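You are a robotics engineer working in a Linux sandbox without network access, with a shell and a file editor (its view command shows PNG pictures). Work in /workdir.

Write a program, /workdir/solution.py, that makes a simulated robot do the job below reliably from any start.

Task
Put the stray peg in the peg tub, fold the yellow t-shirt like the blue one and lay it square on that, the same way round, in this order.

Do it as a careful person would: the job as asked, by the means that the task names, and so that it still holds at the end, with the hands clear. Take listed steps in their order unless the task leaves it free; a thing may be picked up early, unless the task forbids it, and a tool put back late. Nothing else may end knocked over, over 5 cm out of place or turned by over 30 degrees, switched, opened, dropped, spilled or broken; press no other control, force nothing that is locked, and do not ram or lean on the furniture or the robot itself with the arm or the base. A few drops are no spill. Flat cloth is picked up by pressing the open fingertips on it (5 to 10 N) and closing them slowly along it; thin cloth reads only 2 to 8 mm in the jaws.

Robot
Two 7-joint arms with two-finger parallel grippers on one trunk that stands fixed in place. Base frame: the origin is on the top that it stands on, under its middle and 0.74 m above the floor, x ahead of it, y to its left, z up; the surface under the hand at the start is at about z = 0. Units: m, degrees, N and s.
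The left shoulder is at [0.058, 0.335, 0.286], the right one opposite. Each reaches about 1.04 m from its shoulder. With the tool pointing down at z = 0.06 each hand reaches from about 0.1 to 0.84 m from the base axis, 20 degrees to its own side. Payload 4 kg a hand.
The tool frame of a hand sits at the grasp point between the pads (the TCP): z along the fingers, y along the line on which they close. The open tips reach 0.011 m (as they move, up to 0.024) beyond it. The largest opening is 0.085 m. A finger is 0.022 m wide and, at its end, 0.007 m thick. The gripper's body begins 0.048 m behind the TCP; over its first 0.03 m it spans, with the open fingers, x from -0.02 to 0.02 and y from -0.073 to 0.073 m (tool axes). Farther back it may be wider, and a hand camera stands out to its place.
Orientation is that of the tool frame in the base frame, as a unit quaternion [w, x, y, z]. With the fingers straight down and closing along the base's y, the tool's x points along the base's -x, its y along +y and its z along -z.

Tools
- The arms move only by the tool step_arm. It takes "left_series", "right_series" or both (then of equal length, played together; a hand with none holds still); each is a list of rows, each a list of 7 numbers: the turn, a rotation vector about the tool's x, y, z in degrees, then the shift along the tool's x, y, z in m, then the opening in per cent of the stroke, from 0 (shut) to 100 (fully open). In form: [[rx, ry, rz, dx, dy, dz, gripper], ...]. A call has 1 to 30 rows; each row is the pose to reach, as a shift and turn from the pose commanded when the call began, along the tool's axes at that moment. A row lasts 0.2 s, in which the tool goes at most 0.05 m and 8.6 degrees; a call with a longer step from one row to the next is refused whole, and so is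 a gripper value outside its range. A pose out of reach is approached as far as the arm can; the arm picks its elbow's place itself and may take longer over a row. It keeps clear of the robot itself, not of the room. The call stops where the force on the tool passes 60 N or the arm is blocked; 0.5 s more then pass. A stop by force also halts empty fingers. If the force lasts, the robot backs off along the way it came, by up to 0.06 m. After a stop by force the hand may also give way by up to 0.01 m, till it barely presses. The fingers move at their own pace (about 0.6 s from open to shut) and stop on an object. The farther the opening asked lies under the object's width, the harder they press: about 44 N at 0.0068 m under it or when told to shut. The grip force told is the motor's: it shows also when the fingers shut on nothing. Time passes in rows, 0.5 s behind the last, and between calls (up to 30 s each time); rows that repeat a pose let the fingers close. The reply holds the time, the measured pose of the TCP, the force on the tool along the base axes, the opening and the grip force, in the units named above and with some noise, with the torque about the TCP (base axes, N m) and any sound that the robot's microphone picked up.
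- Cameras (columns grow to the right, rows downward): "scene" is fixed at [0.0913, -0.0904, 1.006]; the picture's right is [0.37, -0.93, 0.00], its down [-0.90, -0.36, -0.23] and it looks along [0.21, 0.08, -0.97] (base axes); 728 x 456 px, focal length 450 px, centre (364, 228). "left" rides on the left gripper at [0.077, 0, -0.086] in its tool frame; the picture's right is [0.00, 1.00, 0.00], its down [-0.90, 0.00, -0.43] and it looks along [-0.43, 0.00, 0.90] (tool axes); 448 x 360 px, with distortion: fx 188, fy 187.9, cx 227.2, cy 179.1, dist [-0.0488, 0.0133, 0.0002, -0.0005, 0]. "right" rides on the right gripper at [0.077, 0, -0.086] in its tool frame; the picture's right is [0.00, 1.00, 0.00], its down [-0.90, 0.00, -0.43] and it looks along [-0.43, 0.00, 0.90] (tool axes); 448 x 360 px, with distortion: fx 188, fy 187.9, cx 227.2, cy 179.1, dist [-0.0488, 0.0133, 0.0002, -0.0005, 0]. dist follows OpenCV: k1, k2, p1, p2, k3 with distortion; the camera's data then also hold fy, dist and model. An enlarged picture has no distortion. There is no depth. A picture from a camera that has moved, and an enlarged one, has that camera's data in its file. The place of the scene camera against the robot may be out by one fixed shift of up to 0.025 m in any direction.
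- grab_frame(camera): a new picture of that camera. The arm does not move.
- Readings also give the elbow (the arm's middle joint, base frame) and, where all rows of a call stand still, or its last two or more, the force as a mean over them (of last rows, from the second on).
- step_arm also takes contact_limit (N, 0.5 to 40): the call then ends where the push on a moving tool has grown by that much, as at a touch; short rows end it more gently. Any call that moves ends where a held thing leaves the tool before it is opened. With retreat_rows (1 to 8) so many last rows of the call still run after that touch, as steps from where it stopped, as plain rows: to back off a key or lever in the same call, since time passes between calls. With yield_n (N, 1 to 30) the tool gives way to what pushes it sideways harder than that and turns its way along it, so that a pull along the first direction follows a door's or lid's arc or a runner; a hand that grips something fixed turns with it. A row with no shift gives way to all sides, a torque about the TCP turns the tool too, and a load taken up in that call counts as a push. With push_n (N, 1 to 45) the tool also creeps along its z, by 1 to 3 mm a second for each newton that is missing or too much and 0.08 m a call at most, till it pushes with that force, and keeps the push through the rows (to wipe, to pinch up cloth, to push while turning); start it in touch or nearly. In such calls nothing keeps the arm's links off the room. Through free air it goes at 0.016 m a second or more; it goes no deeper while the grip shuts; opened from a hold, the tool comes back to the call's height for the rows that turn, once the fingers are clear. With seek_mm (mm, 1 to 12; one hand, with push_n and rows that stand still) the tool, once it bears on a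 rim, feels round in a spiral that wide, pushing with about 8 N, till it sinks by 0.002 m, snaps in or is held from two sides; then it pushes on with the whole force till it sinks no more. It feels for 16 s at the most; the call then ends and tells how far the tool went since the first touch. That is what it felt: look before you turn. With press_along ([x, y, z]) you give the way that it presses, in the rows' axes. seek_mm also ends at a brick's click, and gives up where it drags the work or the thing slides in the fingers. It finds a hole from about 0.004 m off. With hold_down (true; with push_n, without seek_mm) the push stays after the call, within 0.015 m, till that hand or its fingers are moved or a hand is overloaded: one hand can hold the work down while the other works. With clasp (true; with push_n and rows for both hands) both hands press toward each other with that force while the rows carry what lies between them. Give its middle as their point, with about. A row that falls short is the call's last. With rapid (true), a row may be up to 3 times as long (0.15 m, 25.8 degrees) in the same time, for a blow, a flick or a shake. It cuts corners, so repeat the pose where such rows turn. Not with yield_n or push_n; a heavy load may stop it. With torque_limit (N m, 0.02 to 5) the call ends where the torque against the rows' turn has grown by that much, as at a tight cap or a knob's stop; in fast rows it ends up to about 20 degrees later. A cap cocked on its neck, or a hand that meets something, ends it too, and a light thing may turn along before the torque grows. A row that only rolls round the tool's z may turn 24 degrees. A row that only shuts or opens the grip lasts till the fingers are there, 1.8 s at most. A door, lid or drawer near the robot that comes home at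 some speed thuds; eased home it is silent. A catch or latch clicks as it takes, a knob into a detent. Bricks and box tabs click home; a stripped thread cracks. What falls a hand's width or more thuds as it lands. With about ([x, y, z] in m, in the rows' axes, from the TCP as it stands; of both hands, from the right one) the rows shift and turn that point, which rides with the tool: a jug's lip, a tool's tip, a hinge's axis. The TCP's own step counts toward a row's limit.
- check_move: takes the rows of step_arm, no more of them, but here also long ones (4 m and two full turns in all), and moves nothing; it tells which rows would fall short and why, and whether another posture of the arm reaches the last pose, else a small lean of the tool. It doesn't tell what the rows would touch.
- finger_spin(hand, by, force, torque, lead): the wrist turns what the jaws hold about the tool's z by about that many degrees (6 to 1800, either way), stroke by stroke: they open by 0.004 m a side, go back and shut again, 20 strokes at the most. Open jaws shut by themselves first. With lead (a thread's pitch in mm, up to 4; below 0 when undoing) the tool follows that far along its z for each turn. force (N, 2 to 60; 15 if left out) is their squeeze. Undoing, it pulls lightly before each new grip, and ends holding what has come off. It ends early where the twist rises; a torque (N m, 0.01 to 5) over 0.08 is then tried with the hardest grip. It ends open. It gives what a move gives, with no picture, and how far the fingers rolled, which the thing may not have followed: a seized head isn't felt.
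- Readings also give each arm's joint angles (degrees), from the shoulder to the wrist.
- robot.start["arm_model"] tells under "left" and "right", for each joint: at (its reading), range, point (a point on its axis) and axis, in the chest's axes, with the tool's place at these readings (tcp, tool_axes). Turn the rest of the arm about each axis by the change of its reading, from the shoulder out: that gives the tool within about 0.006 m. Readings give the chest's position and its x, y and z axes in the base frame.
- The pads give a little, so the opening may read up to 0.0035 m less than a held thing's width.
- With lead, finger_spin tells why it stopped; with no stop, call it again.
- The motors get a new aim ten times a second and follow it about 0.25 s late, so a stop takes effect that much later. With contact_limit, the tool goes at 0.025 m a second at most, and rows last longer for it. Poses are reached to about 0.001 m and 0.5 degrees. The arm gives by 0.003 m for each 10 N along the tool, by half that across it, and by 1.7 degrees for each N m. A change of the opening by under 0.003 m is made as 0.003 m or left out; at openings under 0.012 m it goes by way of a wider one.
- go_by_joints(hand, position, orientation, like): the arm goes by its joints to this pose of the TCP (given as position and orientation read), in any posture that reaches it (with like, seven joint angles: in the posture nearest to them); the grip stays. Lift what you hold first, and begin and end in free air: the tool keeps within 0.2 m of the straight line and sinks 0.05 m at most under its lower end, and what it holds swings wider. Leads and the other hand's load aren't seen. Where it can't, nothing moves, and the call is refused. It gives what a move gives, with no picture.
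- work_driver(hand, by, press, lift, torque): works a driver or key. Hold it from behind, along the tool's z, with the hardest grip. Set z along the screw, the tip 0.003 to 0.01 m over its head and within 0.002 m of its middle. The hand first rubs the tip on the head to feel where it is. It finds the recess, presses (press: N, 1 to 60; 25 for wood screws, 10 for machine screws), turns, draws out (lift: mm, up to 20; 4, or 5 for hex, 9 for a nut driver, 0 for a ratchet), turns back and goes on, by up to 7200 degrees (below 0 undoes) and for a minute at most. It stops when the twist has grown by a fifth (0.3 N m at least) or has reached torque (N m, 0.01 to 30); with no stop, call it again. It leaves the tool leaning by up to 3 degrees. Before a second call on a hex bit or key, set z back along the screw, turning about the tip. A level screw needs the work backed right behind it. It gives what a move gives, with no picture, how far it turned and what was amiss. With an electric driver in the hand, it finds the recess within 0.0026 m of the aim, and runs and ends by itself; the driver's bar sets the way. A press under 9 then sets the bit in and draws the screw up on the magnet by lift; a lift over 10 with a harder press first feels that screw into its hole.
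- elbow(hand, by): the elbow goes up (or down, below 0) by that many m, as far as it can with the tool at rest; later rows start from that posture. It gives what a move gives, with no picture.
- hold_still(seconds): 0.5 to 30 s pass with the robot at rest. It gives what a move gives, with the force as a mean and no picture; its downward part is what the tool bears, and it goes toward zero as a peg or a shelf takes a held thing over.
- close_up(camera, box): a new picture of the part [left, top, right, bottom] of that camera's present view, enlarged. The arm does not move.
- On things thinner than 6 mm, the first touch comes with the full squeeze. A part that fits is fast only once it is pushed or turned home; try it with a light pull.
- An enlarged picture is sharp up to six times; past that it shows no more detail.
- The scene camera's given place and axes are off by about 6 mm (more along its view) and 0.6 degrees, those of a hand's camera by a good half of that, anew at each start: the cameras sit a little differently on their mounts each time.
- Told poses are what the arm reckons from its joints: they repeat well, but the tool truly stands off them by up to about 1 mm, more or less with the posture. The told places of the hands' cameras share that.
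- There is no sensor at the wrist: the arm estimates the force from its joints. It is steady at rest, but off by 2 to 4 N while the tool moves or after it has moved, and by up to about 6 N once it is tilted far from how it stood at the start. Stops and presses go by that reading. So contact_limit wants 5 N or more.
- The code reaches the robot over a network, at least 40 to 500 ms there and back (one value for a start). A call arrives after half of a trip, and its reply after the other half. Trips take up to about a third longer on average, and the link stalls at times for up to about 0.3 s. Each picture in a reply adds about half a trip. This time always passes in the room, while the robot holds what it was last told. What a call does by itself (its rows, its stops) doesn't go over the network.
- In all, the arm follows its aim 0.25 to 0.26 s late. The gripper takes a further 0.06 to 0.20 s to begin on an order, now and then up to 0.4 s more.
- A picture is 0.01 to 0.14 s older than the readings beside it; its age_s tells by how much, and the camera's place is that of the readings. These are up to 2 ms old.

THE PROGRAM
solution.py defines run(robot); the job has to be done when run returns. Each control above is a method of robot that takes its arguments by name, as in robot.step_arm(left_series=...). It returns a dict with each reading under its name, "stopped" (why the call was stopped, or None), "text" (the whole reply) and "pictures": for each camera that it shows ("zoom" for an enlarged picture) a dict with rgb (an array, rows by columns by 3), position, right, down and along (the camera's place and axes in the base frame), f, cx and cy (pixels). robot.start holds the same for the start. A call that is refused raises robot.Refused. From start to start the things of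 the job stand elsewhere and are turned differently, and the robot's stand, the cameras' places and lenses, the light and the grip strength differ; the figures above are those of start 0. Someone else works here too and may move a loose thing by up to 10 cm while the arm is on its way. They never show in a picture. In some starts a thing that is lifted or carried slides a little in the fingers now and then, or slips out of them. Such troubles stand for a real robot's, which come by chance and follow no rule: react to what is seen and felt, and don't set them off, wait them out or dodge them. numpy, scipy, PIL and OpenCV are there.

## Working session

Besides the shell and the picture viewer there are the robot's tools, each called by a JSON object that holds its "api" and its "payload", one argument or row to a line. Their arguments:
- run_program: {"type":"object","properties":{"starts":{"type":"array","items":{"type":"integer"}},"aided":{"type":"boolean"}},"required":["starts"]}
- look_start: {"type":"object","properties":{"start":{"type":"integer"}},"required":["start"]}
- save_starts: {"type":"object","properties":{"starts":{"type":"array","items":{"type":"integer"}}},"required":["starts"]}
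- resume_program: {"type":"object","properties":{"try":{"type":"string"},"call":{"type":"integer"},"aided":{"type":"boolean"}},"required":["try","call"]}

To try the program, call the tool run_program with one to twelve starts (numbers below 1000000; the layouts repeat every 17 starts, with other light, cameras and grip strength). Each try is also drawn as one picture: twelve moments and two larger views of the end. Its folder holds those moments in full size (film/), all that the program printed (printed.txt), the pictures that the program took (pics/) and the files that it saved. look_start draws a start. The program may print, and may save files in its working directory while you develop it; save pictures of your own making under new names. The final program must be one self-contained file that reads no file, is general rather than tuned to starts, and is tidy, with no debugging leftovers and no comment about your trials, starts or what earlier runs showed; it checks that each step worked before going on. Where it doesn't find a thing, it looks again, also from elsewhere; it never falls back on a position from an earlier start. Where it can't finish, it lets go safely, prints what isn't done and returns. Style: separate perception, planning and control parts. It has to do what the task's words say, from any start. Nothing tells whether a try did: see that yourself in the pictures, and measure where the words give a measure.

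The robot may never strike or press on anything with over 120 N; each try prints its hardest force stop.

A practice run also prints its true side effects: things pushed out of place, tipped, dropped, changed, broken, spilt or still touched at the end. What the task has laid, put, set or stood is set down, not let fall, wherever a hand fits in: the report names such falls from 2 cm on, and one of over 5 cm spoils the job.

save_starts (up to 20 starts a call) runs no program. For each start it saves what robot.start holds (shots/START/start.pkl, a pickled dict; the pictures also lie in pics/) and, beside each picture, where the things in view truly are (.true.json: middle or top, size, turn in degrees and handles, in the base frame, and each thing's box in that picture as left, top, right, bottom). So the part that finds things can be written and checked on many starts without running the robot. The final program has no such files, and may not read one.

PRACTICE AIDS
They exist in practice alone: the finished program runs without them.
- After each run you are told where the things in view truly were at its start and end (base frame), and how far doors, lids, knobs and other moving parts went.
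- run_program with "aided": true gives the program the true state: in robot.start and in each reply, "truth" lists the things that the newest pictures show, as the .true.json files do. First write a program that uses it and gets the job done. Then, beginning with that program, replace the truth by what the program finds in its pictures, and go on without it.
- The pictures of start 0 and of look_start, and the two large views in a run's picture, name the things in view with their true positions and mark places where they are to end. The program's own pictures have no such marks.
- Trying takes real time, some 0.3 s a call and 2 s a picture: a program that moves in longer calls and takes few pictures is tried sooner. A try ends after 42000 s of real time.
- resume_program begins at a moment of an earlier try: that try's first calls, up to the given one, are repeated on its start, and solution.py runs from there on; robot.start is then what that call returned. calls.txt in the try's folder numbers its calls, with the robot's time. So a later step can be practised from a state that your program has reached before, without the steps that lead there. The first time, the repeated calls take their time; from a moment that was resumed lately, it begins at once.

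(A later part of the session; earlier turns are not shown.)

```bash
cd /workdir && ls && wc -l src/*.py solution.py && cat dev/s5.py && cat src/40_job.py src/41_cloth.py
```

```text
build.py
dev
pics
runs
shots
solution.py
src
start0
   167 src/00_head.py
   135 src/10_camera.py
   193 src/11_relief.py
   128 src/12_things.py
   192 src/13_shirt.py
   110 src/20_reach.py
   185 src/21_spread.py
   114 src/22_fold.py
   150 src/30_control.py
    32 src/31_eyes.py
   182 src/40_job.py
   245 src/41_cloth.py
    34 src/dbg.py
  1878 solution.py
  3745 total
MOST_HOLDS=9
def run(robot):
    job=Job(Spy(robot)); job.survey()
    try:
        job.stow_peg()
        log('RESULT',job.fold_and_stack())
    except Failure as f: log('FAILURE',f)
    job.watch(around((0.35,0.3),0.2)); log('TRUTH',_TRUTH.get('yellow t-shirt'),_TRUTH.get('folded blue t-shirt'))
    log('done')


# ======================================================================================
# The job
# ======================================================================================

WHOLE_TABLE = Grid.over((0.0, -0.8), (0.8, 0.9), 0.003)
MOST_HOLDS = 20


class Job:
    def __init__(self, robot):
        self.arms, self.eyes = Arms(robot), Eyes(robot)
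        self.start_views = [View.of(h, robot.start["pictures"][h]) for h in HANDS]
        self.layout = None
        self.shirt_zone = around((0.4, 0.1), 0.22)
        self.floor = np.zeros(3)
        self.laid = Laid()
        self.missed = []

    # ---- looking ---------------------------------------------------------------------

    def rise(self):
        """Take hands that are near the table up, and away from the robot."""
        low = [h for h, aim in self.arms.aim.items() if aim.p[2] < 0.15]
        if low:
            self.arms.travel({h: [To(p=vec(max(aim.p[0], 0.2), aim.p[1], 0.17), wish=aim.lean)]
                              for h, aim in self.arms.aim.items() if h in low})

    def watch(self, zone):
        """Hold both cameras side by side, facing a zone of the table; returns their whole views."""
        self.rise()
        self.arms.travel({h: [To(p=q.p, side=q.side, wish=q.lean), To(gap=q.gap, rows=2)]
                          for h, q in viewpoints(zone).items()})
        for hand in HANDS:
            self.arms.straighten(hand)
        return [self.eyes.whole(h) for h in HANDS]

    def shirt_close_ups(self, view, zoom=2.4):
        shirt = WHOLE_TABLE.points()[shirt_mask(self.eyes.plate([view], WHOLE_TABLE))]
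        return self.eyes.close_ups(view, shirt, zoom) if len(shirt) else []

    def survey(self):
        """Calibrate the cameras, and find the table's edges, the tub and the pile."""
        arms, eyes = self.arms, self.eyes
        arms.move({h: [To(p=vec(0.4, 0.1 + 0.19 * OUTWARD[h], 0.42), side=90 * np.sign(arms.aim[h].side),
                          gap=STROKE), To()] for h in HANDS}, fast=True)
        views = [eyes.whole(h) for h in HANDS]
        close = [c for v in views for c in self.shirt_close_ups(v, 1)]
        views += self.watch(around((0.47, 0.1), 0.22))
        close += [c for v in views[2:] for c in self.shirt_close_ups(v, 1)]
        views += self.start_views
        dump('calib', (views, close))  # DBG
        eyes.gains = {h: colour_gains([eyes.plate([v], WHOLE_TABLE) for v in views if v.hand == h]) for h in HANDS}
        eyes.mounting = calibrate([v.balanced(eyes.gains[v.hand]) for v in views + close],
                                  Grid.over((0.1, -0.35), (0.66, 0.65), 0.0015))
        plates = [eyes.plate([v], WHOLE_TABLE) for v in views]
        self.layout = Layout(table_top(plates), None, None)
        self.note_things(plates)
        for spot in ((0.35, 0.0), (0.35, 0.3), (0.5, 0.0), (0.5, 0.3)):
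            if self.layout.tub is None or self.layout.pile is None:
                self.note_things([eyes.plate([v], WHOLE_TABLE) for v in self.watch(around(spot, 0.22))])
        if self.layout.tub is None or self.layout.pile is None:
            raise Failure("the tub or the pile was not found")
        log('layout', self.layout)  # DBG

    def note_things(self, plates):
        """Bring the places of the tub and the pile up to date, each from the best view of it."""
        for name, find in (("tub", find_tub), ("pile", find_pile)):
            known = getattr(self.layout, name)
            found = [(length(box.origin - p.eye[:2]), k, box) for k, p in enumerate(plates)
                     for box in [find(p, self.layout.table)]
                     if box is not None and (known is None or (box.size > known.size - 0.012).all())]
            if found:
                setattr(self.layout, name, min(found)[2])

    def plate_near(self, hand, spot, reach=0.16):
        """A fine top view round a spot, from where the hand is."""
        grid = Grid.over(spot - reach, spot + reach, 0.001)
        return self.eyes.plate([self.eyes.whole(hand)], grid)

    # ---- the peg ---------------------------------------------------------------------

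    def search_peg(self):
        """The peg's box where it lies about, or None."""
        fine = Grid.over((0.0, -0.6), (0.7, 0.7), 0.0015)
        for spot in ((0.25, 0.0), (0.45, 0.0), (0.25, 0.3)):
            views = self.watch(around(spot, 0.2))
            self.note_things([self.eyes.plate([v], WHOLE_TABLE) for v in views])
            for view in views[::-1]:
                below = np.array([(x, view.position[1] + y, 0) for x in (0.04, 0.66) for y in (-0.35, 0.2)])
                peg = find_peg(self.eyes.plate([view] + self.eyes.close_ups(view, below, 1.6), fine), self.layout.table)
                if peg is not None:
                    return peg
        return None

    def handiest(self, hand, p, closing, gap):
        """The easier of the two poses at p in which a hand closes along a bearing."""
        side = self.arms.aim[hand].side
        return min(grasp_poses(hand, p, closing, gap), key=lambda way: way[0] + abs(way[1].side - side) / 500)[1]

    def pick_peg(self, hand, peg):
        """Go over the peg, aim anew till it lies where it was seen, and take it; tell if it is held."""
        arms = self.arms
        for _ in range(4):
            grasp = self.handiest(hand, at(peg.origin, 0.026), peg.angle + 90, 0.034)
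            log('peg', peg, grasp, awkwardness(hand, grasp))  # DBG
            over = grasp.p - 0.135 * finger_axis(grasp.lean)
            arms.travel({hand: [To(p=over, side=grasp.side, wish=grasp.lean, gap=0.05), To()],
                         OTHER[hand]: [to(ASIDE[OTHER[hand]])]})
            aimed, peg = peg, find_peg(self.plate_near(hand, peg.origin), self.layout.table)
            if peg is None:
                return False
            if length(peg.origin - aimed.origin) < 0.012 and abs(wrap(2 * (peg.angle - aimed.angle))) < 16:
                break
        else:
            return False
        slant = abs(finger_axis(grasp.lean)[:2] @ heading(peg.angle + 90))
        place = at(peg.origin, 0.026 + slant * grasp.gap / 4)
        side = grasp.side + wrap(2 * (peg.angle - grasp.side)) / 2
        return arms.move({hand: [To(p=place - 0.05 * finger_axis(grasp.lean), side=side, lean=grasp.lean, gap=grasp.gap, rows=3),
                                 To(p=place, lean=grasp.lean, rows=3), To(gap=0, rows=4)]}) and self.holds_peg(hand)

    def holds_peg(self, hand):
        return 0.005 < self.arms.gap(hand) < 0.025

    def set_peg_in_tub(self, hand):
        """Carry the held peg, level as it lay, over the tub's middle and lower it till it touches."""
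        arms = self.arms
        grasp, tub = arms.aim[hand], self.layout.tub
        height = grasp.p[2]
        if not arms.move({hand: [To(p=at(grasp.p, 0.11), wish=grasp.lean)]}):
            return
        for _ in range(4):
            side = self.handiest(hand, at(tub.origin, height), tub.angle + 90, 0.0).side
            lean = easy_lean(hand, at(tub.origin, height), Frame(vec(0, 0), side - grasp.side).world(grasp.lean))
            if not arms.move({hand: [To(p=at(tub.origin, 0.13), side=side, wish=lean), To()]}):
                return
            aimed, tub = tub, find_tub_below(self.plate_near(hand, tub.origin, 0.22), tub)
            log('tub', tub)  # DBG
            if tub is None:
                tub = self.look_for_tub(hand, aimed)
            elif length(tub.origin - aimed.origin) < 0.012 and abs(wrap(2 * (tub.angle - aimed.angle))) < 24:
                break
        self.layout.tub = tub
        if self.holds_peg(hand) and arms.move({hand: [To(p=at(tub.origin, height + 0.016), lean=lean)]}):
            arms.move({hand: [To(p=at(tub.origin, height - 0.002), lean=lean, rows=4)]}, contact_limit=6)
            arms.move({hand: [To(p=arms.aim[hand].p + vec(0, 0, 0.001), lean=lean, gap=0.028, rows=3),
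                              To(p=at(tub.origin, 0.1), lean=lean), To(p=at(tub.origin, 0.22), wish=lean)]})

    def look_for_tub(self, hand, tub):
        """Look from higher up for a tub that is no longer where it was."""
        self.arms.move({hand: [To(p=at(tub.origin, 0.36)), To()]})
        return find_tub(self.eyes.plate([self.eyes.whole(hand)], WHOLE_TABLE), self.layout.table) or tub

    def peg_is_stowed(self, hand):
        """Look into the tub from close above."""
        tub = self.layout.tub
        if length(self.arms.position(hand)[:2] - tub.origin) > 0.03:
            self.arms.travel({hand: [To(p=at(tub.origin, 0.22)), To()], OTHER[hand]: [to(ASIDE[OTHER[hand]])]})
        return peg_in_tub(self.plate_near(hand, tub.origin), tub)

    def stow_peg(self):
        for _ in range(6):
            peg, tub = self.search_peg(), self.layout.tub
            hand = "right" if (peg or tub).origin[1] + tub.origin[1] < 0.3 else "left"
            held = peg is not None and self.pick_peg(hand, peg)
            if held:
                self.set_peg_in_tub(hand)
            self.let_go(hand)
            if (held or peg is None) and self.peg_is_stowed(hand):
                return
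        raise Failure("the peg could not be put in the tub")

    def let_go(self, hand):
        """Open a hand, having first lowered to the table whatever it still holds."""
        aim = self.arms.aim[hand]
        if aim.gap == 0:
            if self.arms.gap(hand) > 0.0008 and aim.p[2] > 0.035:
                self.arms.move({hand: [To(p=at(aim.p, 0.08), wish=aim.lean)]})
                self.arms.move({hand: [To(p=at(aim.p, 0.028), wish=aim.lean)]}, contact_limit=6)
            self.arms.move({hand: [To(gap=0.028, rows=3)]})

    # ---- handling cloth --------------------------------------------------------------

    def look_at_shirt(self):
        """See how the shirt lies, from a place where both cameras see all of it."""
        eyes = self.eyes
        for turn, spot in enumerate((None, None, None, (0.36, 0.3), (0.48, 0.0), None)):
            views = self.watch(self.shirt_zone if spot is None else around(spot, 0.22))
            wide = [eyes.plate([v], WHOLE_TABLE) for v in views]
            self.note_things(wide)
            masks = [shirt_mask(p) for p in wide]
            if (masks[0] & masks[1]).sum() * WHOLE_TABLE.cell ** 2 < 0.008:
                continue
            places = WHOLE_TABLE.cells[masks[0] | masks[1]]
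            cut = WHOLE_TABLE.cells[np.logical_or(*(m & ~morph(p.seen, cv2.MORPH_ERODE, 2) for p, m in zip(wide, masks)))]
            reaches = np.vstack([places, cut + 0.03 * unit(cut - places.mean(0))])
            self.shirt_zone = np.array([reaches.min(0), reaches.max(0)])
            if len(cut): log('  cut', self.shirt_zone.round(2).tolist())  # DBG
            if len(cut) and turn < 2:
                continue
            grid = Grid.over(places.min(0) - 0.03, places.max(0) + 0.03, 0.00125)
            plates = [eyes.plate([v] + eyes.close_ups(v, WHOLE_TABLE.points()[m]), grid) for v, m in zip(views, masks)]
            relief = relief_of(plates, [shirt_mask(p) for p in plates], 0.105)
            if relief.area > 0.085:
                self.floor = lowest_plane(relief)
            relief = levelled(relief, self.floor, (plates[0].eye + plates[1].eye) / 2)
            snapshot(self, plates, relief)  # DBG
            return Sighting(relief, self.layout.edge)
        raise Failure("the yellow shirt was not found")

    def holding(self):
        return [h for h in HANDS if self.arms.aim[h].gap == 0 and self.arms.gap(h) > 0.0007]

    def approach(self, pinches):
        """Waypoints to just over the pinches; a hand without one stands aside."""
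        return {h: [To(p=pinches[h].p - 0.06 * finger_axis(pinches[h].lean), side=pinches[h].side,
                       lean=pinches[h].lean, gap=pinches[h].gap)] if h in pinches else [to(ASIDE[h])]
                for h in HANDS}

    def descent(self, pinches):
        """Waypoints that set the open fingertips on the cloth and close them along the table."""
        ways = {}
        for hand, q in pinches.items():
            slant = abs(finger_axis(q.lean)[:2] @ heading(q.side + 90))
            p = q.p + vec(0, 0, slant * q.gap / 4)
            ways[hand] = [To(p=p - 0.012 * finger_axis(q.lean), lean=q.lean, rows=2), To(p=p, lean=q.lean, rows=2),
                          To(p=q.p + vec(0, 0, 0.002), lean=q.lean, gap=0, rows=5)]
        return ways

    def can_reach(self, pinches):
        ways = self.approach(pinches)
        for hand, q in pinches.items():
            ways[hand].append(to(q))
        return self.arms.reaches(ways)

    def pinch(self, pinches):
        """Pinch the cloth, farther in with a hand that misses it; tell whether every hand has it."""
        if not (self.arms.travel(self.approach(pinches)) and self.arms.move(self.descent(pinches))):
            return False
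        again = {h: replace(q, p=q.p + at(0.013 * q.inward, 0)) for h, q in pinches.items() if h not in self.holding()}
        if again:
            log('MISSED', list(again))  # DBG
            lift = {h: [To(p=pinches[h].p - 0.03 * finger_axis(q.lean), lean=q.lean, rows=2),
                        To(p=q.p - 0.04 * finger_axis(q.lean), lean=q.lean, gap=q.gap, rows=4)] for h, q in again.items()}
            self.arms.move(joined([lift, self.descent(again)]))
        return set(self.holding()) == set(pinches)

    def release(self, sweep=(0, 0)):
        """Open the closed hands, stroke the cloth that stands up in them down by sweep, and rise."""
        ways = {}
        for hand, aim in self.arms.aim.items():
            if aim.gap == 0:
                swept = aim.p + at(sweep, 0.002)
                ways[hand] = [To(p=aim.p + vec(0, 0, 0.002), lean=aim.lean, gap=0.022, rows=3),
                              To(p=swept, lean=aim.lean, step=0.015), To(p=swept + vec(0, 0, 0.06), lean=aim.lean)]
        if ways:
            self.arms.move(ways, fast=True)

    def abreast(self, middle, angle, span, z, sides, **how):
        """One waypoint for each hand of sides: span apart, across the direction angle."""
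        ways = {}
        for hand, side in sides.items():
            p = at(middle + heading(angle + 90) * OUTWARD[hand] * span / 2, z)
            neutral = neutral_side(hand, p, vec(0, 0))
            ways[hand] = [To(p=p, side=np.clip(side + angle, neutral - 140, neutral + 140), **how)]
        return ways

    def hang_up(self, hold):
        """Lift the pinched shirt and turn it to hang across the table; returns the hands' sides."""
        ends = np.array([hold.pinches[h].p[:2] for h in HANDS])
        span, goal = length(ends[0] - ends[1]), self.hanging_place()
        sides = {h: hold.pinches[h].side + hold.turn for h in HANDS}
        stages = [self.abreast(ends.mean(0) + (goal - ends.mean(0)) * t ** 1.3, -hold.turn * (1 - t), span * 0.97,
                               TIP_ON_TABLE + (HANG_HEIGHT - TIP_ON_TABLE) * t ** 0.8, sides, step=0.05)
                  for t in (0.1, 0.3, 0.55, 0.8, 1)]
        self.arms.move(joined(stages))
        return sides

    def hanging_place(self):
        between = (self.layout.tub.origin[1] + self.layout.pile.origin[1]) / 2
        return vec(min(0.42, self.layout.edge - 0.1), np.clip(between, 0.03, 0.14))

    def span(self):
        return float(length(self.arms.position("left") - self.arms.position("right")))

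    def stretch(self, sides):
        """Draw the hands apart till the cloth between them is taut."""
        self.arms.move(self.abreast(self.hanging_place(), 0, 0.52, HANG_HEIGHT, sides, step=0.015), contact_limit=6)

    def lay(self, place, span, sides, sideways):
        """Lay the hanging shirt so that its lower end trails."""
        path = laying_path(self.layout, place, span, sideways)
        start, now = place.world((path[0][0], 0)), np.mean([self.arms.aim[h].p[:2] for h in sides], 0)
        stages = [self.abreast(now + (start - now) * t, place.angle * t, span, path[0][1], sides)
                  for t in (np.linspace(0, 1, 4)[1:] if sideways else [1])]
        stages += [self.abreast(place.world((ahead, 0)), place.angle, span, z, sides, rows=3 if k == 0 else 2)
                   for k, (ahead, z) in enumerate(path[1:])]
        cloth = place.world(np.vstack([footprint(span, sideways), (hanging_length(span) - 0.03, 0)]))
        self.shirt_zone = np.array([cloth.min(0) - 0.02, cloth.max(0)])
        return self.arms.move(joined(stages))

    def put_down(self, sides, kind="corners", face_up=None):
        """Lay the shirt down from whichever hands hold it, and let go."""
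        for _ in range(3):
            hands = self.holding()
            if not hands:
                break
            span = self.span() - 0.012 if len(hands) == 2 else 0.0
            spans = (0.4, 0.6) if kind == "sleeves" else (HEM_WIDTH - 0.08, HEM_WIDTH + 0.04)
            if not spans[0] < span < spans[1]:
                kind, face_up = "corners", None
            if len(hands) == 1:
                self.arms.move({OTHER[hands[0]]: [To(gap=0.03, rows=2), to(ASIDE[OTHER[hands[0]]])]}, fast=True)
            place = laying_place(self.layout, span, hands, kind == "turn")
            log('lay', kind, hands, round(span, 3), place.origin.round(3), round(place.angle))  # DBG
            if self.lay(place, span, {h: sides[h] for h in hands}, kind == "turn") or self.arms.aim[hands[0]].p[2] < 0.07:
                self.laid = Laid(place, kind, 1 + self.laid.times * (kind == self.laid.kind), face_up)
                return self.release(-0.025 * heading(place.angle))
        self.laid = Laid()
        self.let_go_of_all()

    def let_go_of_all(self):
        for hand in HANDS:
            self.let_go(hand)

    def shake_out(self, hold):
        """Pinch, lift, stretch and lay the shirt."""
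        if not self.pinch(hold.pinches):
            self.missed += [q.p[:2] for h, q in hold.pinches.items() if h not in self.holding()]
            return self.release()
        self.missed = []
        sides = self.hang_up(hold)
        if len(self.holding()) == 2:
            self.stretch(sides)
        held_snapshot(self)  # DBG
        self.put_down(sides, hold.kind, hold.face_up)

    def first_in_reach(self, options):
        """The first hold or move that is in reach and keeps off places where a pinch has just failed."""
        for option in itertools.islice(options, 10):
            if all(length(q.p[:2] - xy) > 0.015 for q in option.pinches.values() for xy in self.missed):
                if self.can_reach(option.pinches):
                    log('PLAN', getattr(option, 'kind', 'move'), {h: (q.p[:2].round(3).tolist(), round(q.side), q.lean.round().tolist()) for h, q in option.pinches.items()}, round(getattr(option, 'turn', 0)), round(option.cost, 2)); dump('hold%02d' % _N[0], option)  # DBG
                    return option
        return None

    # ---- the shirt -------------------------------------------------------------------

    def spread(self):
        """Work the shirt till it lies flat, face down, its collar away from the robot."""
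        for _ in range(MOST_HOLDS):
            seen = self.look_at_shirt()
            if seen.lies_flat() and not seen.face_up and abs(seen.fit.angle) < 42 and self.laid.kind != "fold":
                return seen
            hold = self.first_in_reach(spreading_holds(self.layout, seen, self.laid))
            if hold is None:
                raise Failure("no corners of the shirt are in reach")
            self.shake_out(hold)
        raise Failure("the shirt could not be spread flat")

    def make(self, moves):
        """Make the first of the moves that is in reach; tell whether the cloth was held throughout."""
        move = self.first_in_reach(moves)
        if move is None:
            return False
        self.laid = Laid(kind="fold")
        if not self.pinch(move.pinches):
            self.release()
            return False
        done = self.arms.move({h: [to(poses[h], step=0.03) for poses in move.path] for h in move.pinches})
        done = done and set(self.holding()) == set(move.pinches)
        if done or all(self.arms.aim[h].p[2] < 0.16 for h in self.holding()):
            self.release(move.sweep if done else (0, 0))
        else:
            self.bring_back()
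        return done

    def bring_back(self):
        """Take a shirt that is left hanging from the hands back to the free part of the table."""
        sides = {h: self.arms.aim[h].side for h in self.holding()}
        self.arms.travel({h: [To(p=aim.p + vec(0.06, 0, 0.1), wish=aim.lean)] for h, aim in self.arms.aim.items()})
        self.put_down(sides)

    def turn_in_sides(self, seen, half):
        """Fold in the sleeves and the sides; returns the strip, or None if it has not come out right."""
        frame = seen.fit
        for sign in (1, -1):
            if not self.make(side_folds(self.layout, seen, frame, sign, half)):
                return None
            seen = self.look_at_shirt()
        strip = Strip.of(seen.relief, frame)
        log('STRIP', strip.ends(0, 0.2).round(3), *['%d/%d' % tuple(strip.edges(x - 0.04, x) * 1000) for x in np.arange(0, -0.4, -0.05)])  # DBG
        return strip

    def look_at_pile(self):
        """Measure the pile's top shirt closely."""
        for shift in ((0, 0), (-0.06, 0), (0.06, 0)):
            views = self.watch(around(self.layout.pile.origin + shift, 0.15))
            self.note_things([self.eyes.plate([v], WHOLE_TABLE) for v in views])
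            middle = self.layout.pile.origin
            grid = Grid.over(middle - 0.22, middle + 0.22, 0.00125)
            rim = np.array([at(middle + 0.14 * heading(a), 0.04) for a in range(0, 360, 30)])
            pile = measure_pile([self.eyes.plate([v] + self.eyes.close_ups(v, rim, 1), grid) for v in views], self.floor)
            log('PILE', pile)  # DBG
            if pile is not None:
                return pile
        raise Failure("the blue shirt was not found")

    def fold_and_stack(self):
        """One go at the shirt; tell whether it ends neatly on the pile."""
        seen = self.spread()
        pile = self.look_at_pile()
        strip = self.turn_in_sides(seen, pile.size[1] / 2)
        if strip is None or not self.make(cross_folds(self.layout, strip, pile.size[0] + 0.007)):
            return False
        self.shirt_zone = around(strip.world((-0.11, 0)), 0.15)
        packet = Strip.of(self.look_at_shirt().relief, strip).squared()
        log('PACKET', round(packet.angle - strip.angle, 1), packet.ends(0, 0.2).round(3), *['%d/%d' % tuple(packet.edges(x - 0.04, x) * 1000) for x in np.arange(0, -0.25, -0.05)])  # DBG
        pile = self.look_at_pile()
        if not self.make(carries(self.layout, packet, pile)):
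            return False
        self.shirt_zone = around(pile.origin, 0.15)
        final = Strip.of(self.look_at_shirt().relief, pile)
        log('FINAL', final.ends(0, 0.3).round(3), *['%d/%d' % tuple(final.edges(x - 0.04, x) * 1000) for x in np.arange(0.12, -0.12, -0.05)]); dump('pile', pile)  # DBG
        return True
```

{"api": "run_program", "payload": {
  "starts": [46,47,48,49,50,51,52,53,54,55,56,57],
  "aided": true
}}

```text
start 46: the program ran to its end; ended at 132 s after 132 calls; force stops 0; side effects: none; picture: runs/028_start46/film.png
truly, at the start (base frame, m): stray peg middle [0.337, -0.089, 0.005], turned 159.0 degrees; peg tub top [0.538, -0.273, 0.004], turned 118.0 degrees; yellow t-shirt middle [0.424, 0.049, 0.022], its own corners (two of the hem, then the upper outer ends) [[0.476, 0.047, 0.005], [0.456, 0.041, 0.002], [0.395, 0.111, 0.001], [0.496, -0.042, 0.001]], the middle of its top edge [0.37, 0.012, 0.002], 23% lying open; peg tub middle [0.538, -0.273, 0.02], turned 118.0 degrees; folded blue t-shirt middle [0.44, 0.26, 0.031], turned 108.0 degrees; folded green t-shirt middle [0.438, 0.264, 0.01], turned 105.0 degrees
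truly, at the end (base frame, m): stray peg middle [0.54, -0.273, 0.009], turned 118.0 degrees; peg tub top [0.538, -0.273, 0.004], turned 118.0 degrees; yellow t-shirt middle [0.424, 0.049, 0.022], its own corners (two of the hem, then the upper outer ends) [[0.476, 0.047, 0.005], [0.456, 0.041, 0.002], [0.395, 0.111, 0.001], [0.496, -0.042, 0.001]], the middle of its top edge [0.37, 0.012, 0.002], 23% lying open

start 47: the program ran to its end; ended at 267 s after 163 calls; force stops 0; side effects: none; picture: runs/028_start47/film.png
truly, at the start (base frame, m): stray peg middle [0.368, -0.135, 0.005], turned 58.0 degrees; peg tub top [0.406, -0.301, 0.004], turned 75.0 degrees; yellow t-shirt middle [0.422, 0.146, 0.022], its own corners (two of the hem, then the upper outer ends) [[0.47, 0.167, 0.005], [0.455, 0.153, 0.002], [0.371, 0.191, 0.001], [0.526, 0.095, 0.001]], the middle of its top edge [0.389, 0.09, 0.002], 23% lying open; peg tub middle [0.406, -0.301, 0.02], turned 75.0 degrees
truly, at the end (base frame, m): stray peg middle [0.405, -0.307, 0.009], turned 74.0 degrees; peg tub top [0.406, -0.301, 0.004], turned 75.0 degrees; yellow t-shirt middle [0.325, 0.397, 0.057], its own corners (two of the hem, then the upper outer ends) [[0.194, 0.351, 0.031], [0.251, 0.468, 0.058], [0.309, 0.438, 0.061], [0.283, 0.4, 0.061]], the middle of its top edge [0.226, 0.43, 0.054], 27% lying open

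start 48: the program ran to its end; ended at 422 s after 256 calls; force stops 0; side effects: none; picture: runs/028_start48/film.png
truly, at the start (base frame, m): stray peg middle [0.267, 0.063, 0.005], turned 72.0 degrees; peg tub top [0.454, -0.102, 0.004], turned 77.0 degrees; yellow t-shirt middle [0.401, 0.154, 0.022], its own corners (two of the hem, then the upper outer ends) [[0.446, 0.181, 0.005], [0.433, 0.165, 0.002], [0.344, 0.19, 0.001], [0.511, 0.117, 0.001]], the middle of its top edge [0.376, 0.094, 0.002], 23% lying open; peg tub middle [0.454, -0.102, 0.02], turned 77.0 degrees; folded blue t-shirt middle [0.305, 0.532, 0.031], turned 61.0 degrees; folded green t-shirt middle [0.312, 0.534, 0.01], turned 59.0 degrees
truly, at the end (base frame, m): stray peg middle [0.452, -0.112, 0.009], turned 81.0 degrees; peg tub top [0.453, -0.11, 0.004], turned 81.0 degrees; yellow t-shirt middle [0.317, 0.518, 0.057], its own corners (two of the hem, then the upper outer ends) [[0.211, 0.547, 0.052], [0.283, 0.636, 0.063], [0.265, 0.537, 0.071], [0.291, 0.487, 0.069]], the middle of its top edge [0.232, 0.578, 0.06], 25% lying open

start 49: the program ran to its end; ended at 368 s after 179 calls; force stops 0; side effects: none; picture: runs/028_start49/film.png
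truly, at the start (base frame, m): stray peg middle [0.281, -0.307, 0.005], turned 38.0 degrees; peg tub top [0.485, -0.406, 0.004], turned 90.0 degrees; yellow t-shirt middle [0.375, -0.073, 0.022], its own corners (two of the hem, then the upper outer ends) [[0.428, -0.072, 0.005], [0.408, -0.078, 0.002], [0.345, -0.012, 0.001], [0.451, -0.16, 0.001]], the middle of its top edge [0.323, -0.112, 0.002], 23% lying open; peg tub middle [0.485, -0.406, 0.02], turned 90.0 degrees
truly, at the end (base frame, m): stray peg middle [0.487, -0.414, 0.009], turned 90.0 degrees; peg tub top [0.485, -0.406, 0.004], turned 90.0 degrees; yellow t-shirt middle [0.406, -0.065, 0.012], its own corners (two of the hem, then the upper outer ends) [[0.251, -0.01, 0.006], [0.246, -0.16, 0.02], [0.508, -0.123, 0.001], [0.553, 0.001, 0.016]], the middle of its top edge [0.521, -0.032, 0.004], 57% lying open

start 50: the program ran to its end; ended at 292 s after 165 calls; force stops 0; side effects: none; picture: runs/028_start50/film.png
truly, at the start (base frame, m): stray peg middle [0.293, -0.005, 0.005], turned -109.0 degrees; peg tub top [0.39, -0.185, 0.004], turned 95.0 degrees; yellow t-shirt middle [0.357, 0.214, 0.022], its own corners (two of the hem, then the upper outer ends) [[0.408, 0.228, 0.005], [0.39, 0.216, 0.002], [0.313, 0.265, 0.001], [0.452, 0.148, 0.001]], the middle of its top edge [0.316, 0.163, 0.002], 23% lying open; peg tub middle [0.39, -0.185, 0.02], turned 95.0 degrees; folded blue t-shirt middle [0.394, 0.489, 0.031], turned 110.0 degrees; folded green t-shirt middle [0.392, 0.495, 0.01], turned 108.0 degrees
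truly, at the end (base frame, m): stray peg middle [0.391, -0.182, 0.009], turned -85.0 degrees; peg tub top [0.39, -0.185, 0.004], turned 95.0 degrees; yellow t-shirt middle [0.322, 0.065, 0.006], its own corners (two of the hem, then the upper outer ends) [[0.45, -0.07, 0.026], [0.175, -0.064, 0.009], [0.105, 0.098, 0.007], [0.557, 0.162, 0.001]], the middle of its top edge [0.31, 0.252, 0.004], 80% lying open

start 51: the program ran to its end; ended at 379 s after 229 calls; force stops 0; side effects: none; picture: runs/028_start51/film.png
truly, at the start (base frame, m): stray peg middle [0.174, -0.027, 0.005], turned 8.0 degrees; peg tub top [0.484, -0.132, 0.004], turned 73.0 degrees; yellow t-shirt middle [0.357, 0.125, 0.022], its own corners (two of the hem, then the upper outer ends) [[0.407, 0.113, 0.005], [0.387, 0.111, 0.002], [0.341, 0.191, 0.001], [0.409, 0.022, 0.001]], the middle of its top edge [0.296, 0.1, 0.002], 23% lying open; peg tub middle [0.484, -0.132, 0.02], turned 73.0 degrees
truly, at the end (base frame, m): stray peg middle [0.481, -0.13, 0.009], turned 74.0 degrees; peg tub top [0.484, -0.132, 0.004], turned 73.0 degrees; yellow t-shirt middle [0.256, 0.443, 0.058], its own corners (two of the hem, then the upper outer ends) [[0.159, 0.445, 0.053], [0.166, 0.478, 0.064], [0.237, 0.456, 0.051], [0.202, 0.438, 0.059]], the middle of its top edge [0.15, 0.449, 0.053], 24% lying open

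start 52: the program ran to its end; ended at 326 s after 187 calls; force stops 0; side effects: none; picture: runs/028_start52/film.png
truly, at the start (base frame, m): stray peg middle [0.318, -0.033, 0.005], turned -45.0 degrees; peg tub top [0.473, -0.133, 0.004], turned 80.0 degrees; yellow t-shirt middle [0.33, 0.151, 0.022], its own corners (two of the hem, then the upper outer ends) [[0.383, 0.151, 0.005], [0.363, 0.145, 0.002], [0.3, 0.211, 0.001], [0.406, 0.063, 0.001]], the middle of its top edge [0.278, 0.112, 0.002], 23% lying open; peg tub middle [0.473, -0.133, 0.02], turned 80.0 degrees; folded blue t-shirt middle [0.307, 0.48, 0.031], turned 62.0 degrees; folded green t-shirt middle [0.314, 0.482, 0.01], turned 60.0 degrees
truly, at the end (base frame, m): stray peg middle [0.475, -0.127, 0.009], turned -102.0 degrees; peg tub top [0.473, -0.133, 0.004], turned 80.0 degrees; yellow t-shirt middle [0.398, 0.171, 0.005], its own corners (two of the hem, then the upper outer ends) [[0.234, -0.017, 0.014], [0.177, 0.252, 0.028], [0.436, 0.404, 0.015], [0.578, -0.024, 0.008]], the middle of its top edge [0.585, 0.238, 0.001], 86% lying open

start 53: the program ran to its end; ended at 119 s after 145 calls; force stops 0; side effects: none; picture: runs/028_start53/film.png
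truly, at the start (base frame, m): stray peg middle [0.154, -0.113, 0.005], turned -50.0 degrees; peg tub top [0.451, -0.191, 0.004], turned 109.0 degrees; yellow t-shirt middle [0.387, 0.17, 0.022], its own corners (two of the hem, then the upper outer ends) [[0.439, 0.171, 0.005], [0.419, 0.164, 0.002], [0.356, 0.231, 0.001], [0.461, 0.083, 0.001]], the middle of its top edge [0.334, 0.132, 0.002], 22% lying open; peg tub middle [0.451, -0.191, 0.02], turned 109.0 degrees; folded blue t-shirt middle [0.283, 0.395, 0.031], turned 105.0 degrees
truly, at the end (base frame, m): stray peg middle [0.449, -0.191, 0.009], turned -71.0 degrees; peg tub top [0.451, -0.191, 0.004], turned 109.0 degrees; yellow t-shirt middle [0.387, 0.17, 0.022], its own corners (two of the hem, then the upper outer ends) [[0.439, 0.171, 0.005], [0.419, 0.164, 0.002], [0.356, 0.231, 0.001], [0.461, 0.083, 0.001]], the middle of its top edge [0.334, 0.132, 0.002], 22% lying open

start 54: the program ran to its end; ended at 348 s after 166 calls; force stops 0; side effects: none; picture: runs/028_start54/film.png
truly, at the start (base frame, m): stray peg middle [0.191, -0.005, 0.005], turned -140.0 degrees; peg tub top [0.424, -0.143, 0.004], turned 62.0 degrees; yellow t-shirt middle [0.331, 0.186, 0.022], its own corners (two of the hem, then the upper outer ends) [[0.381, 0.199, 0.005], [0.364, 0.188, 0.002], [0.286, 0.238, 0.001], [0.425, 0.119, 0.001]], the middle of its top edge [0.289, 0.136, 0.002], 23% lying open; peg tub middle [0.424, -0.143, 0.02], turned 62.0 degrees; folded blue t-shirt middle [0.363, 0.488, 0.031], turned 84.0 degrees; folded green t-shirt middle [0.366, 0.501, 0.01], turned 82.0 degrees
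truly, at the end (base frame, m): stray peg middle [0.426, -0.142, 0.009], turned -118.0 degrees; peg tub top [0.424, -0.143, 0.004], turned 62.0 degrees; yellow t-shirt middle [0.296, 0.126, 0.01], its own corners (two of the hem, then the upper outer ends) [[0.243, 0.0, 0.017], [0.286, -0.018, 0.002], [0.495, 0.065, 0.001], [0.154, 0.178, 0.017]], the middle of its top edge [0.362, 0.266, 0.002], 58% lying open

start 55: the program ran to its end; ended at 98 s after 134 calls; force stops 0; side effects: none; picture: runs/028_start55/film.png
truly, at the start (base frame, m): stray peg middle [0.272, -0.082, 0.005], turned 164.0 degrees; peg tub top [0.491, -0.126, 0.004], turned 93.0 degrees; yellow t-shirt middle [0.312, 0.137, 0.022], its own corners (two of the hem, then the upper outer ends) [[0.364, 0.137, 0.005], [0.344, 0.131, 0.002], [0.283, 0.199, 0.001], [0.385, 0.048, 0.001]], the middle of its top edge [0.258, 0.1, 0.002], 23% lying open; peg tub middle [0.491, -0.126, 0.02], turned 93.0 degrees
truly, at the end (base frame, m): stray peg middle [0.492, -0.13, 0.009], turned 93.0 degrees; peg tub top [0.491, -0.126, 0.004], turned 93.0 degrees; yellow t-shirt middle [0.312, 0.137, 0.022], its own corners (two of the hem, then the upper outer ends) [[0.364, 0.137, 0.005], [0.344, 0.131, 0.002], [0.283, 0.199, 0.001], [0.385, 0.048, 0.001]], the middle of its top edge [0.258, 0.1, 0.002], 23% lying open

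start 56: the program ran to its end; ended at 129 s after 146 calls; force stops 0; side effects: none; picture: runs/028_start56/film.png
truly, at the start (base frame, m): stray peg middle [0.254, -0.136, 0.005], turned -48.0 degrees; peg tub top [0.477, -0.192, 0.004], turned 79.0 degrees; yellow t-shirt middle [0.481, 0.109, 0.022], its own corners (two of the hem, then the upper outer ends) [[0.532, 0.1, 0.005], [0.512, 0.097, 0.002], [0.462, 0.174, 0.001], [0.54, 0.009, 0.001]], the middle of its top edge [0.422, 0.08, 0.002], 23% lying open; peg tub middle [0.477, -0.192, 0.02], turned 79.0 degrees; folded blue t-shirt middle [0.443, 0.5, 0.031], turned 72.0 degrees; folded green t-shirt middle [0.448, 0.506, 0.01], turned 69.0 degrees
truly, at the end (base frame, m): stray peg middle [0.477, -0.19, 0.009], turned -102.0 degrees; peg tub top [0.477, -0.192, 0.004], turned 79.0 degrees; yellow t-shirt middle [0.481, 0.109, 0.022], its own corners (two of the hem, then the upper outer ends) [[0.532, 0.1, 0.005], [0.512, 0.097, 0.002], [0.462, 0.174, 0.001], [0.54, 0.009, 0.001]], the middle of its top edge [0.422, 0.08, 0.002], 23% lying open

start 57: the program ran to its end; ended at 342 s after 173 calls; force stops 0; side effects: none; picture: runs/028_start57/film.png
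truly, at the start (base frame, m): stray peg middle [0.223, -0.012, 0.005], turned 88.0 degrees; peg tub top [0.451, -0.142, 0.004], turned 42.0 degrees; yellow t-shirt middle [0.434, 0.157, 0.022], its own corners (two of the hem, then the upper outer ends) [[0.48, 0.181, 0.005], [0.466, 0.167, 0.002], [0.379, 0.197, 0.001], [0.541, 0.114, 0.001]], the middle of its top edge [0.405, 0.098, 0.002], 23% lying open; peg tub middle [0.451, -0.142, 0.02], turned 42.0 degrees; folded blue t-shirt middle [0.37, 0.526, 0.031], turned 102.0 degrees; folded green t-shirt middle [0.368, 0.528, 0.01], turned 99.0 degrees
truly, at the end (base frame, m): stray peg middle [0.449, -0.143, 0.009], turned 42.0 degrees; peg tub top [0.451, -0.142, 0.004], turned 42.0 degrees; yellow t-shirt middle [0.29, 0.166, 0.006], its own corners (two of the hem, then the upper outer ends) [[0.462, -0.009, 0.009], [0.495, 0.296, 0.006], [0.225, 0.406, 0.001], [0.194, -0.061, 0.01]], the middle of its top edge [0.297, 0.172, 0.006], 69% lying open
```

```bash
cd /workdir; for d in runs/028_*; do echo "== $d"; grep -E 'HELD|MISSED|>>|check|FAIL|RESULT|STRIP|PACKET|FINAL|PLAN|peg in tub' $d/log.txt | sed -E 's/PLAN ([a-z]+) .* (-?[0-9]+) ([0-9.]+)$/\1(\2,\3)/; s/HELD span ([0-9.]+).*/\1/' | cut -c1-150 | tr '\n' ' '; echo; done
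```

```text
== runs/028_start46
  peg in tub 0.09   peg in tub 0.23   peg in tub 0.23   peg in tub 0.24   peg in tub 0.23   peg in tub 0.22 FAILURE the peg could not be put in the tub 
== runs/028_start47
  peg in tub 0.65 corners(43,0.03) MISSED ['left'] 0.337 corners(-23,0.11) 0.521 corners(-70,1.05) 0.369 hem(85,2.76) 0.318   check: right hand would fall short: row 9, 10, 11 (row 9: the arm would meet the robot's body; short by 0.003 m and 25.0 degrees; another posture of move(0,0.1) move(0,0.0) STRIP [-0.445 -0.013] 65/-90 67/-100 69/-101 71/-101 73/-101 74/-102 76/-100 75/-93 move(0,1.28) PACKET 0.9 [-0.238 -0.025] 66/-95 74/-110 76/-115 75/-115 73/-109 move(0,0.43) FINAL [-0.125  0.106] 96/-84 103/-95 108/-95 112/-92 101/-81 RESULT True 
== runs/028_start48
  peg in tub 0.65 corners(34,0.01) MISSED ['left'] 0.338 corners(-22,0.51) 0.511 corners(-61,0.87) 0.386 corners(69,0.25) 0.488 hem(8,0.03) 0.317 corners(88,0.49) 0.437 corners(8,0.0) 0.386 hem(-73,0.34) 0.284 move(0,1.21) move(0,0.08) STRIP [-0.44   0.007] 87/-74 85/-83 85/-84 84/-82 83/-84 81/-85 80/-84 77/-82 move(0,3.03) PACKET 1.3 [-0.201  0.03 ] 93/-72 95/-76 96/-77 93/-78 -9/-32 move(0,1.73) FINAL [-0.124  0.116] 84/-80 93/-82 103/-81 125/-82 121/-79 RESULT True 
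== runs/028_start49
  peg in tub 0.71 corners(-76,0.27) 0.210 corners(-72,0.28) 0.454 hem(58,0.68) 0.297 corners(-12,0.0) 0.270 corners(-90,0.59) 0.352 hem(79,1.35) 0.320 corners(70,1.12) 0.462 corners(-50,0.29) 0.458 hem(50,0.64) 0.294 FAILURE the shirt could not be spread flat 
== runs/028_start50
  peg in tub 0.53 corners(50,0.05) 0.199 corners(89,0.51) 0.459 corners(-1,0.07) 0.393 hem(-91,2.54) 0.333 corners(88,0.6) 0.348 corners(54,0.5) 0.509 corners(-11,0.1) 0.338 hem(12,0.0) 0.279 corners(75,0.26) 0.363 FAILURE the shirt could not be spread flat 
== runs/028_start51
  peg in tub 0.61 corners(-42,0.29) 0.405 corners(72,0.42) 0.333 corners(-70,0.5) 0.383 turn(57,1.17) 0.308 hem(95,0.67) 0.312 sleeves(-9,0.0) 0.455 hem(-19,0.0) 0.319 hem(-11,1.63) 0.314 move(0,0.82) move(0,0.0) STRIP [-0.45 -0.03] 49/-65 67/-98 67/-99 67/-95 68/-93 66/-91 57/-89 51/-82 move(0,3.05) PACKET 6.1 [-0.235 -0.037] -27/-36 87/-84 87/-85 83/-83 76/-84 move(0,3.99) FINAL [-0.128  0.096] 70/-84 70/-88 78/-98 80/-102 80/-97 RESULT True 
== runs/028_start52
  peg in tub 0.13   peg in tub 0.43 corners(-75,0.39) 0.188 corners(18,0.74) 0.147 corners(-10,0.1) 0.500 corners(-50,1.11) 0.327 corners(68,0.18) 0.402 corners(48,0.17) 0.479 corners(82,0.94) 0.318 corners(-68,1.57) 0.455 hem(-8,0.0) 0.327 FAILURE the shirt could not be spread flat 
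== runs/028_start53
  peg in tub 0.10     >> ["right hand out of reach, approached as far as the arm can: row 9 (row 9: the arm would meet the robot's body; short by 0.02 m and 10.0 degree   peg in tub 0.23   peg in tub 0.23   peg in tub 0.21   peg in tub 0.22 FAILURE the peg could not be put in the tub 
== runs/028_start54
  peg in tub 0.72 corners(51,0.09) 0.203 corners(-81,0.53) 0.444 corners(-70,1.37) 0.242 corners(85,0.55) 0.389 hem(87,0.52) 0.313 corners(-51,1.89) 0.425 corners(-36,0.76) 0.466 corners(77,0.57) 0.459 corners(79,0.9) 0.438 FAILURE the shirt could not be spread flat 
== runs/028_start55
  peg in tub 0.07   peg in tub 0.27   peg in tub 0.27   peg in tub 0.24   peg in tub 0.26   peg in tub 0.27 FAILURE the peg could not be put in the tub 
== runs/028_start56
  peg in tub 0.14     >> ["right hand out of reach, approached as far as the arm can: row 9 (row 9: the arm would meet the robot's body; short by 0.021 m and 11.0 degre     >> ["right hand out of reach, approached as far as the arm can: row 9 (row 9: the arm would meet the robot's body; short by 0.02 m and 10.0 degree     >> ["right hand out of reach, approached as far as the arm can: row 9 (row 9: the arm would meet the robot's body; short by 0.02 m and 10.0 degree   peg in tub 0.36     >> ["right hand out of reach, approached as far as the arm can: row 9 (row 9: the arm would meet the robot's body; short by 0.018 m and 9.0 degree FAILURE the peg could not be put in the tub 
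== runs/028_start57
  peg in tub 0.55 corners(37,0.02) MISSED ['left'] 0.347     >> ['stopped in row 23 (right hand): the held thing left the tool; the commanded pose is now the measured one'] [[2.6, 32.5, 3.6, 138.5, -3.5, 26. corners(-45,0.79) 0.410 corners(67,0.23) 0.491 hem(-1,0.0) 0.330 turn(-2,1.21) 0.316 hem(91,0.57) 0.318 sleeves(-20,0.09) 0.469 hem(-12,0.0) 0.314 sleeves(-2,0.0) 0.521 FAILURE the shirt could not be spread flat 
```

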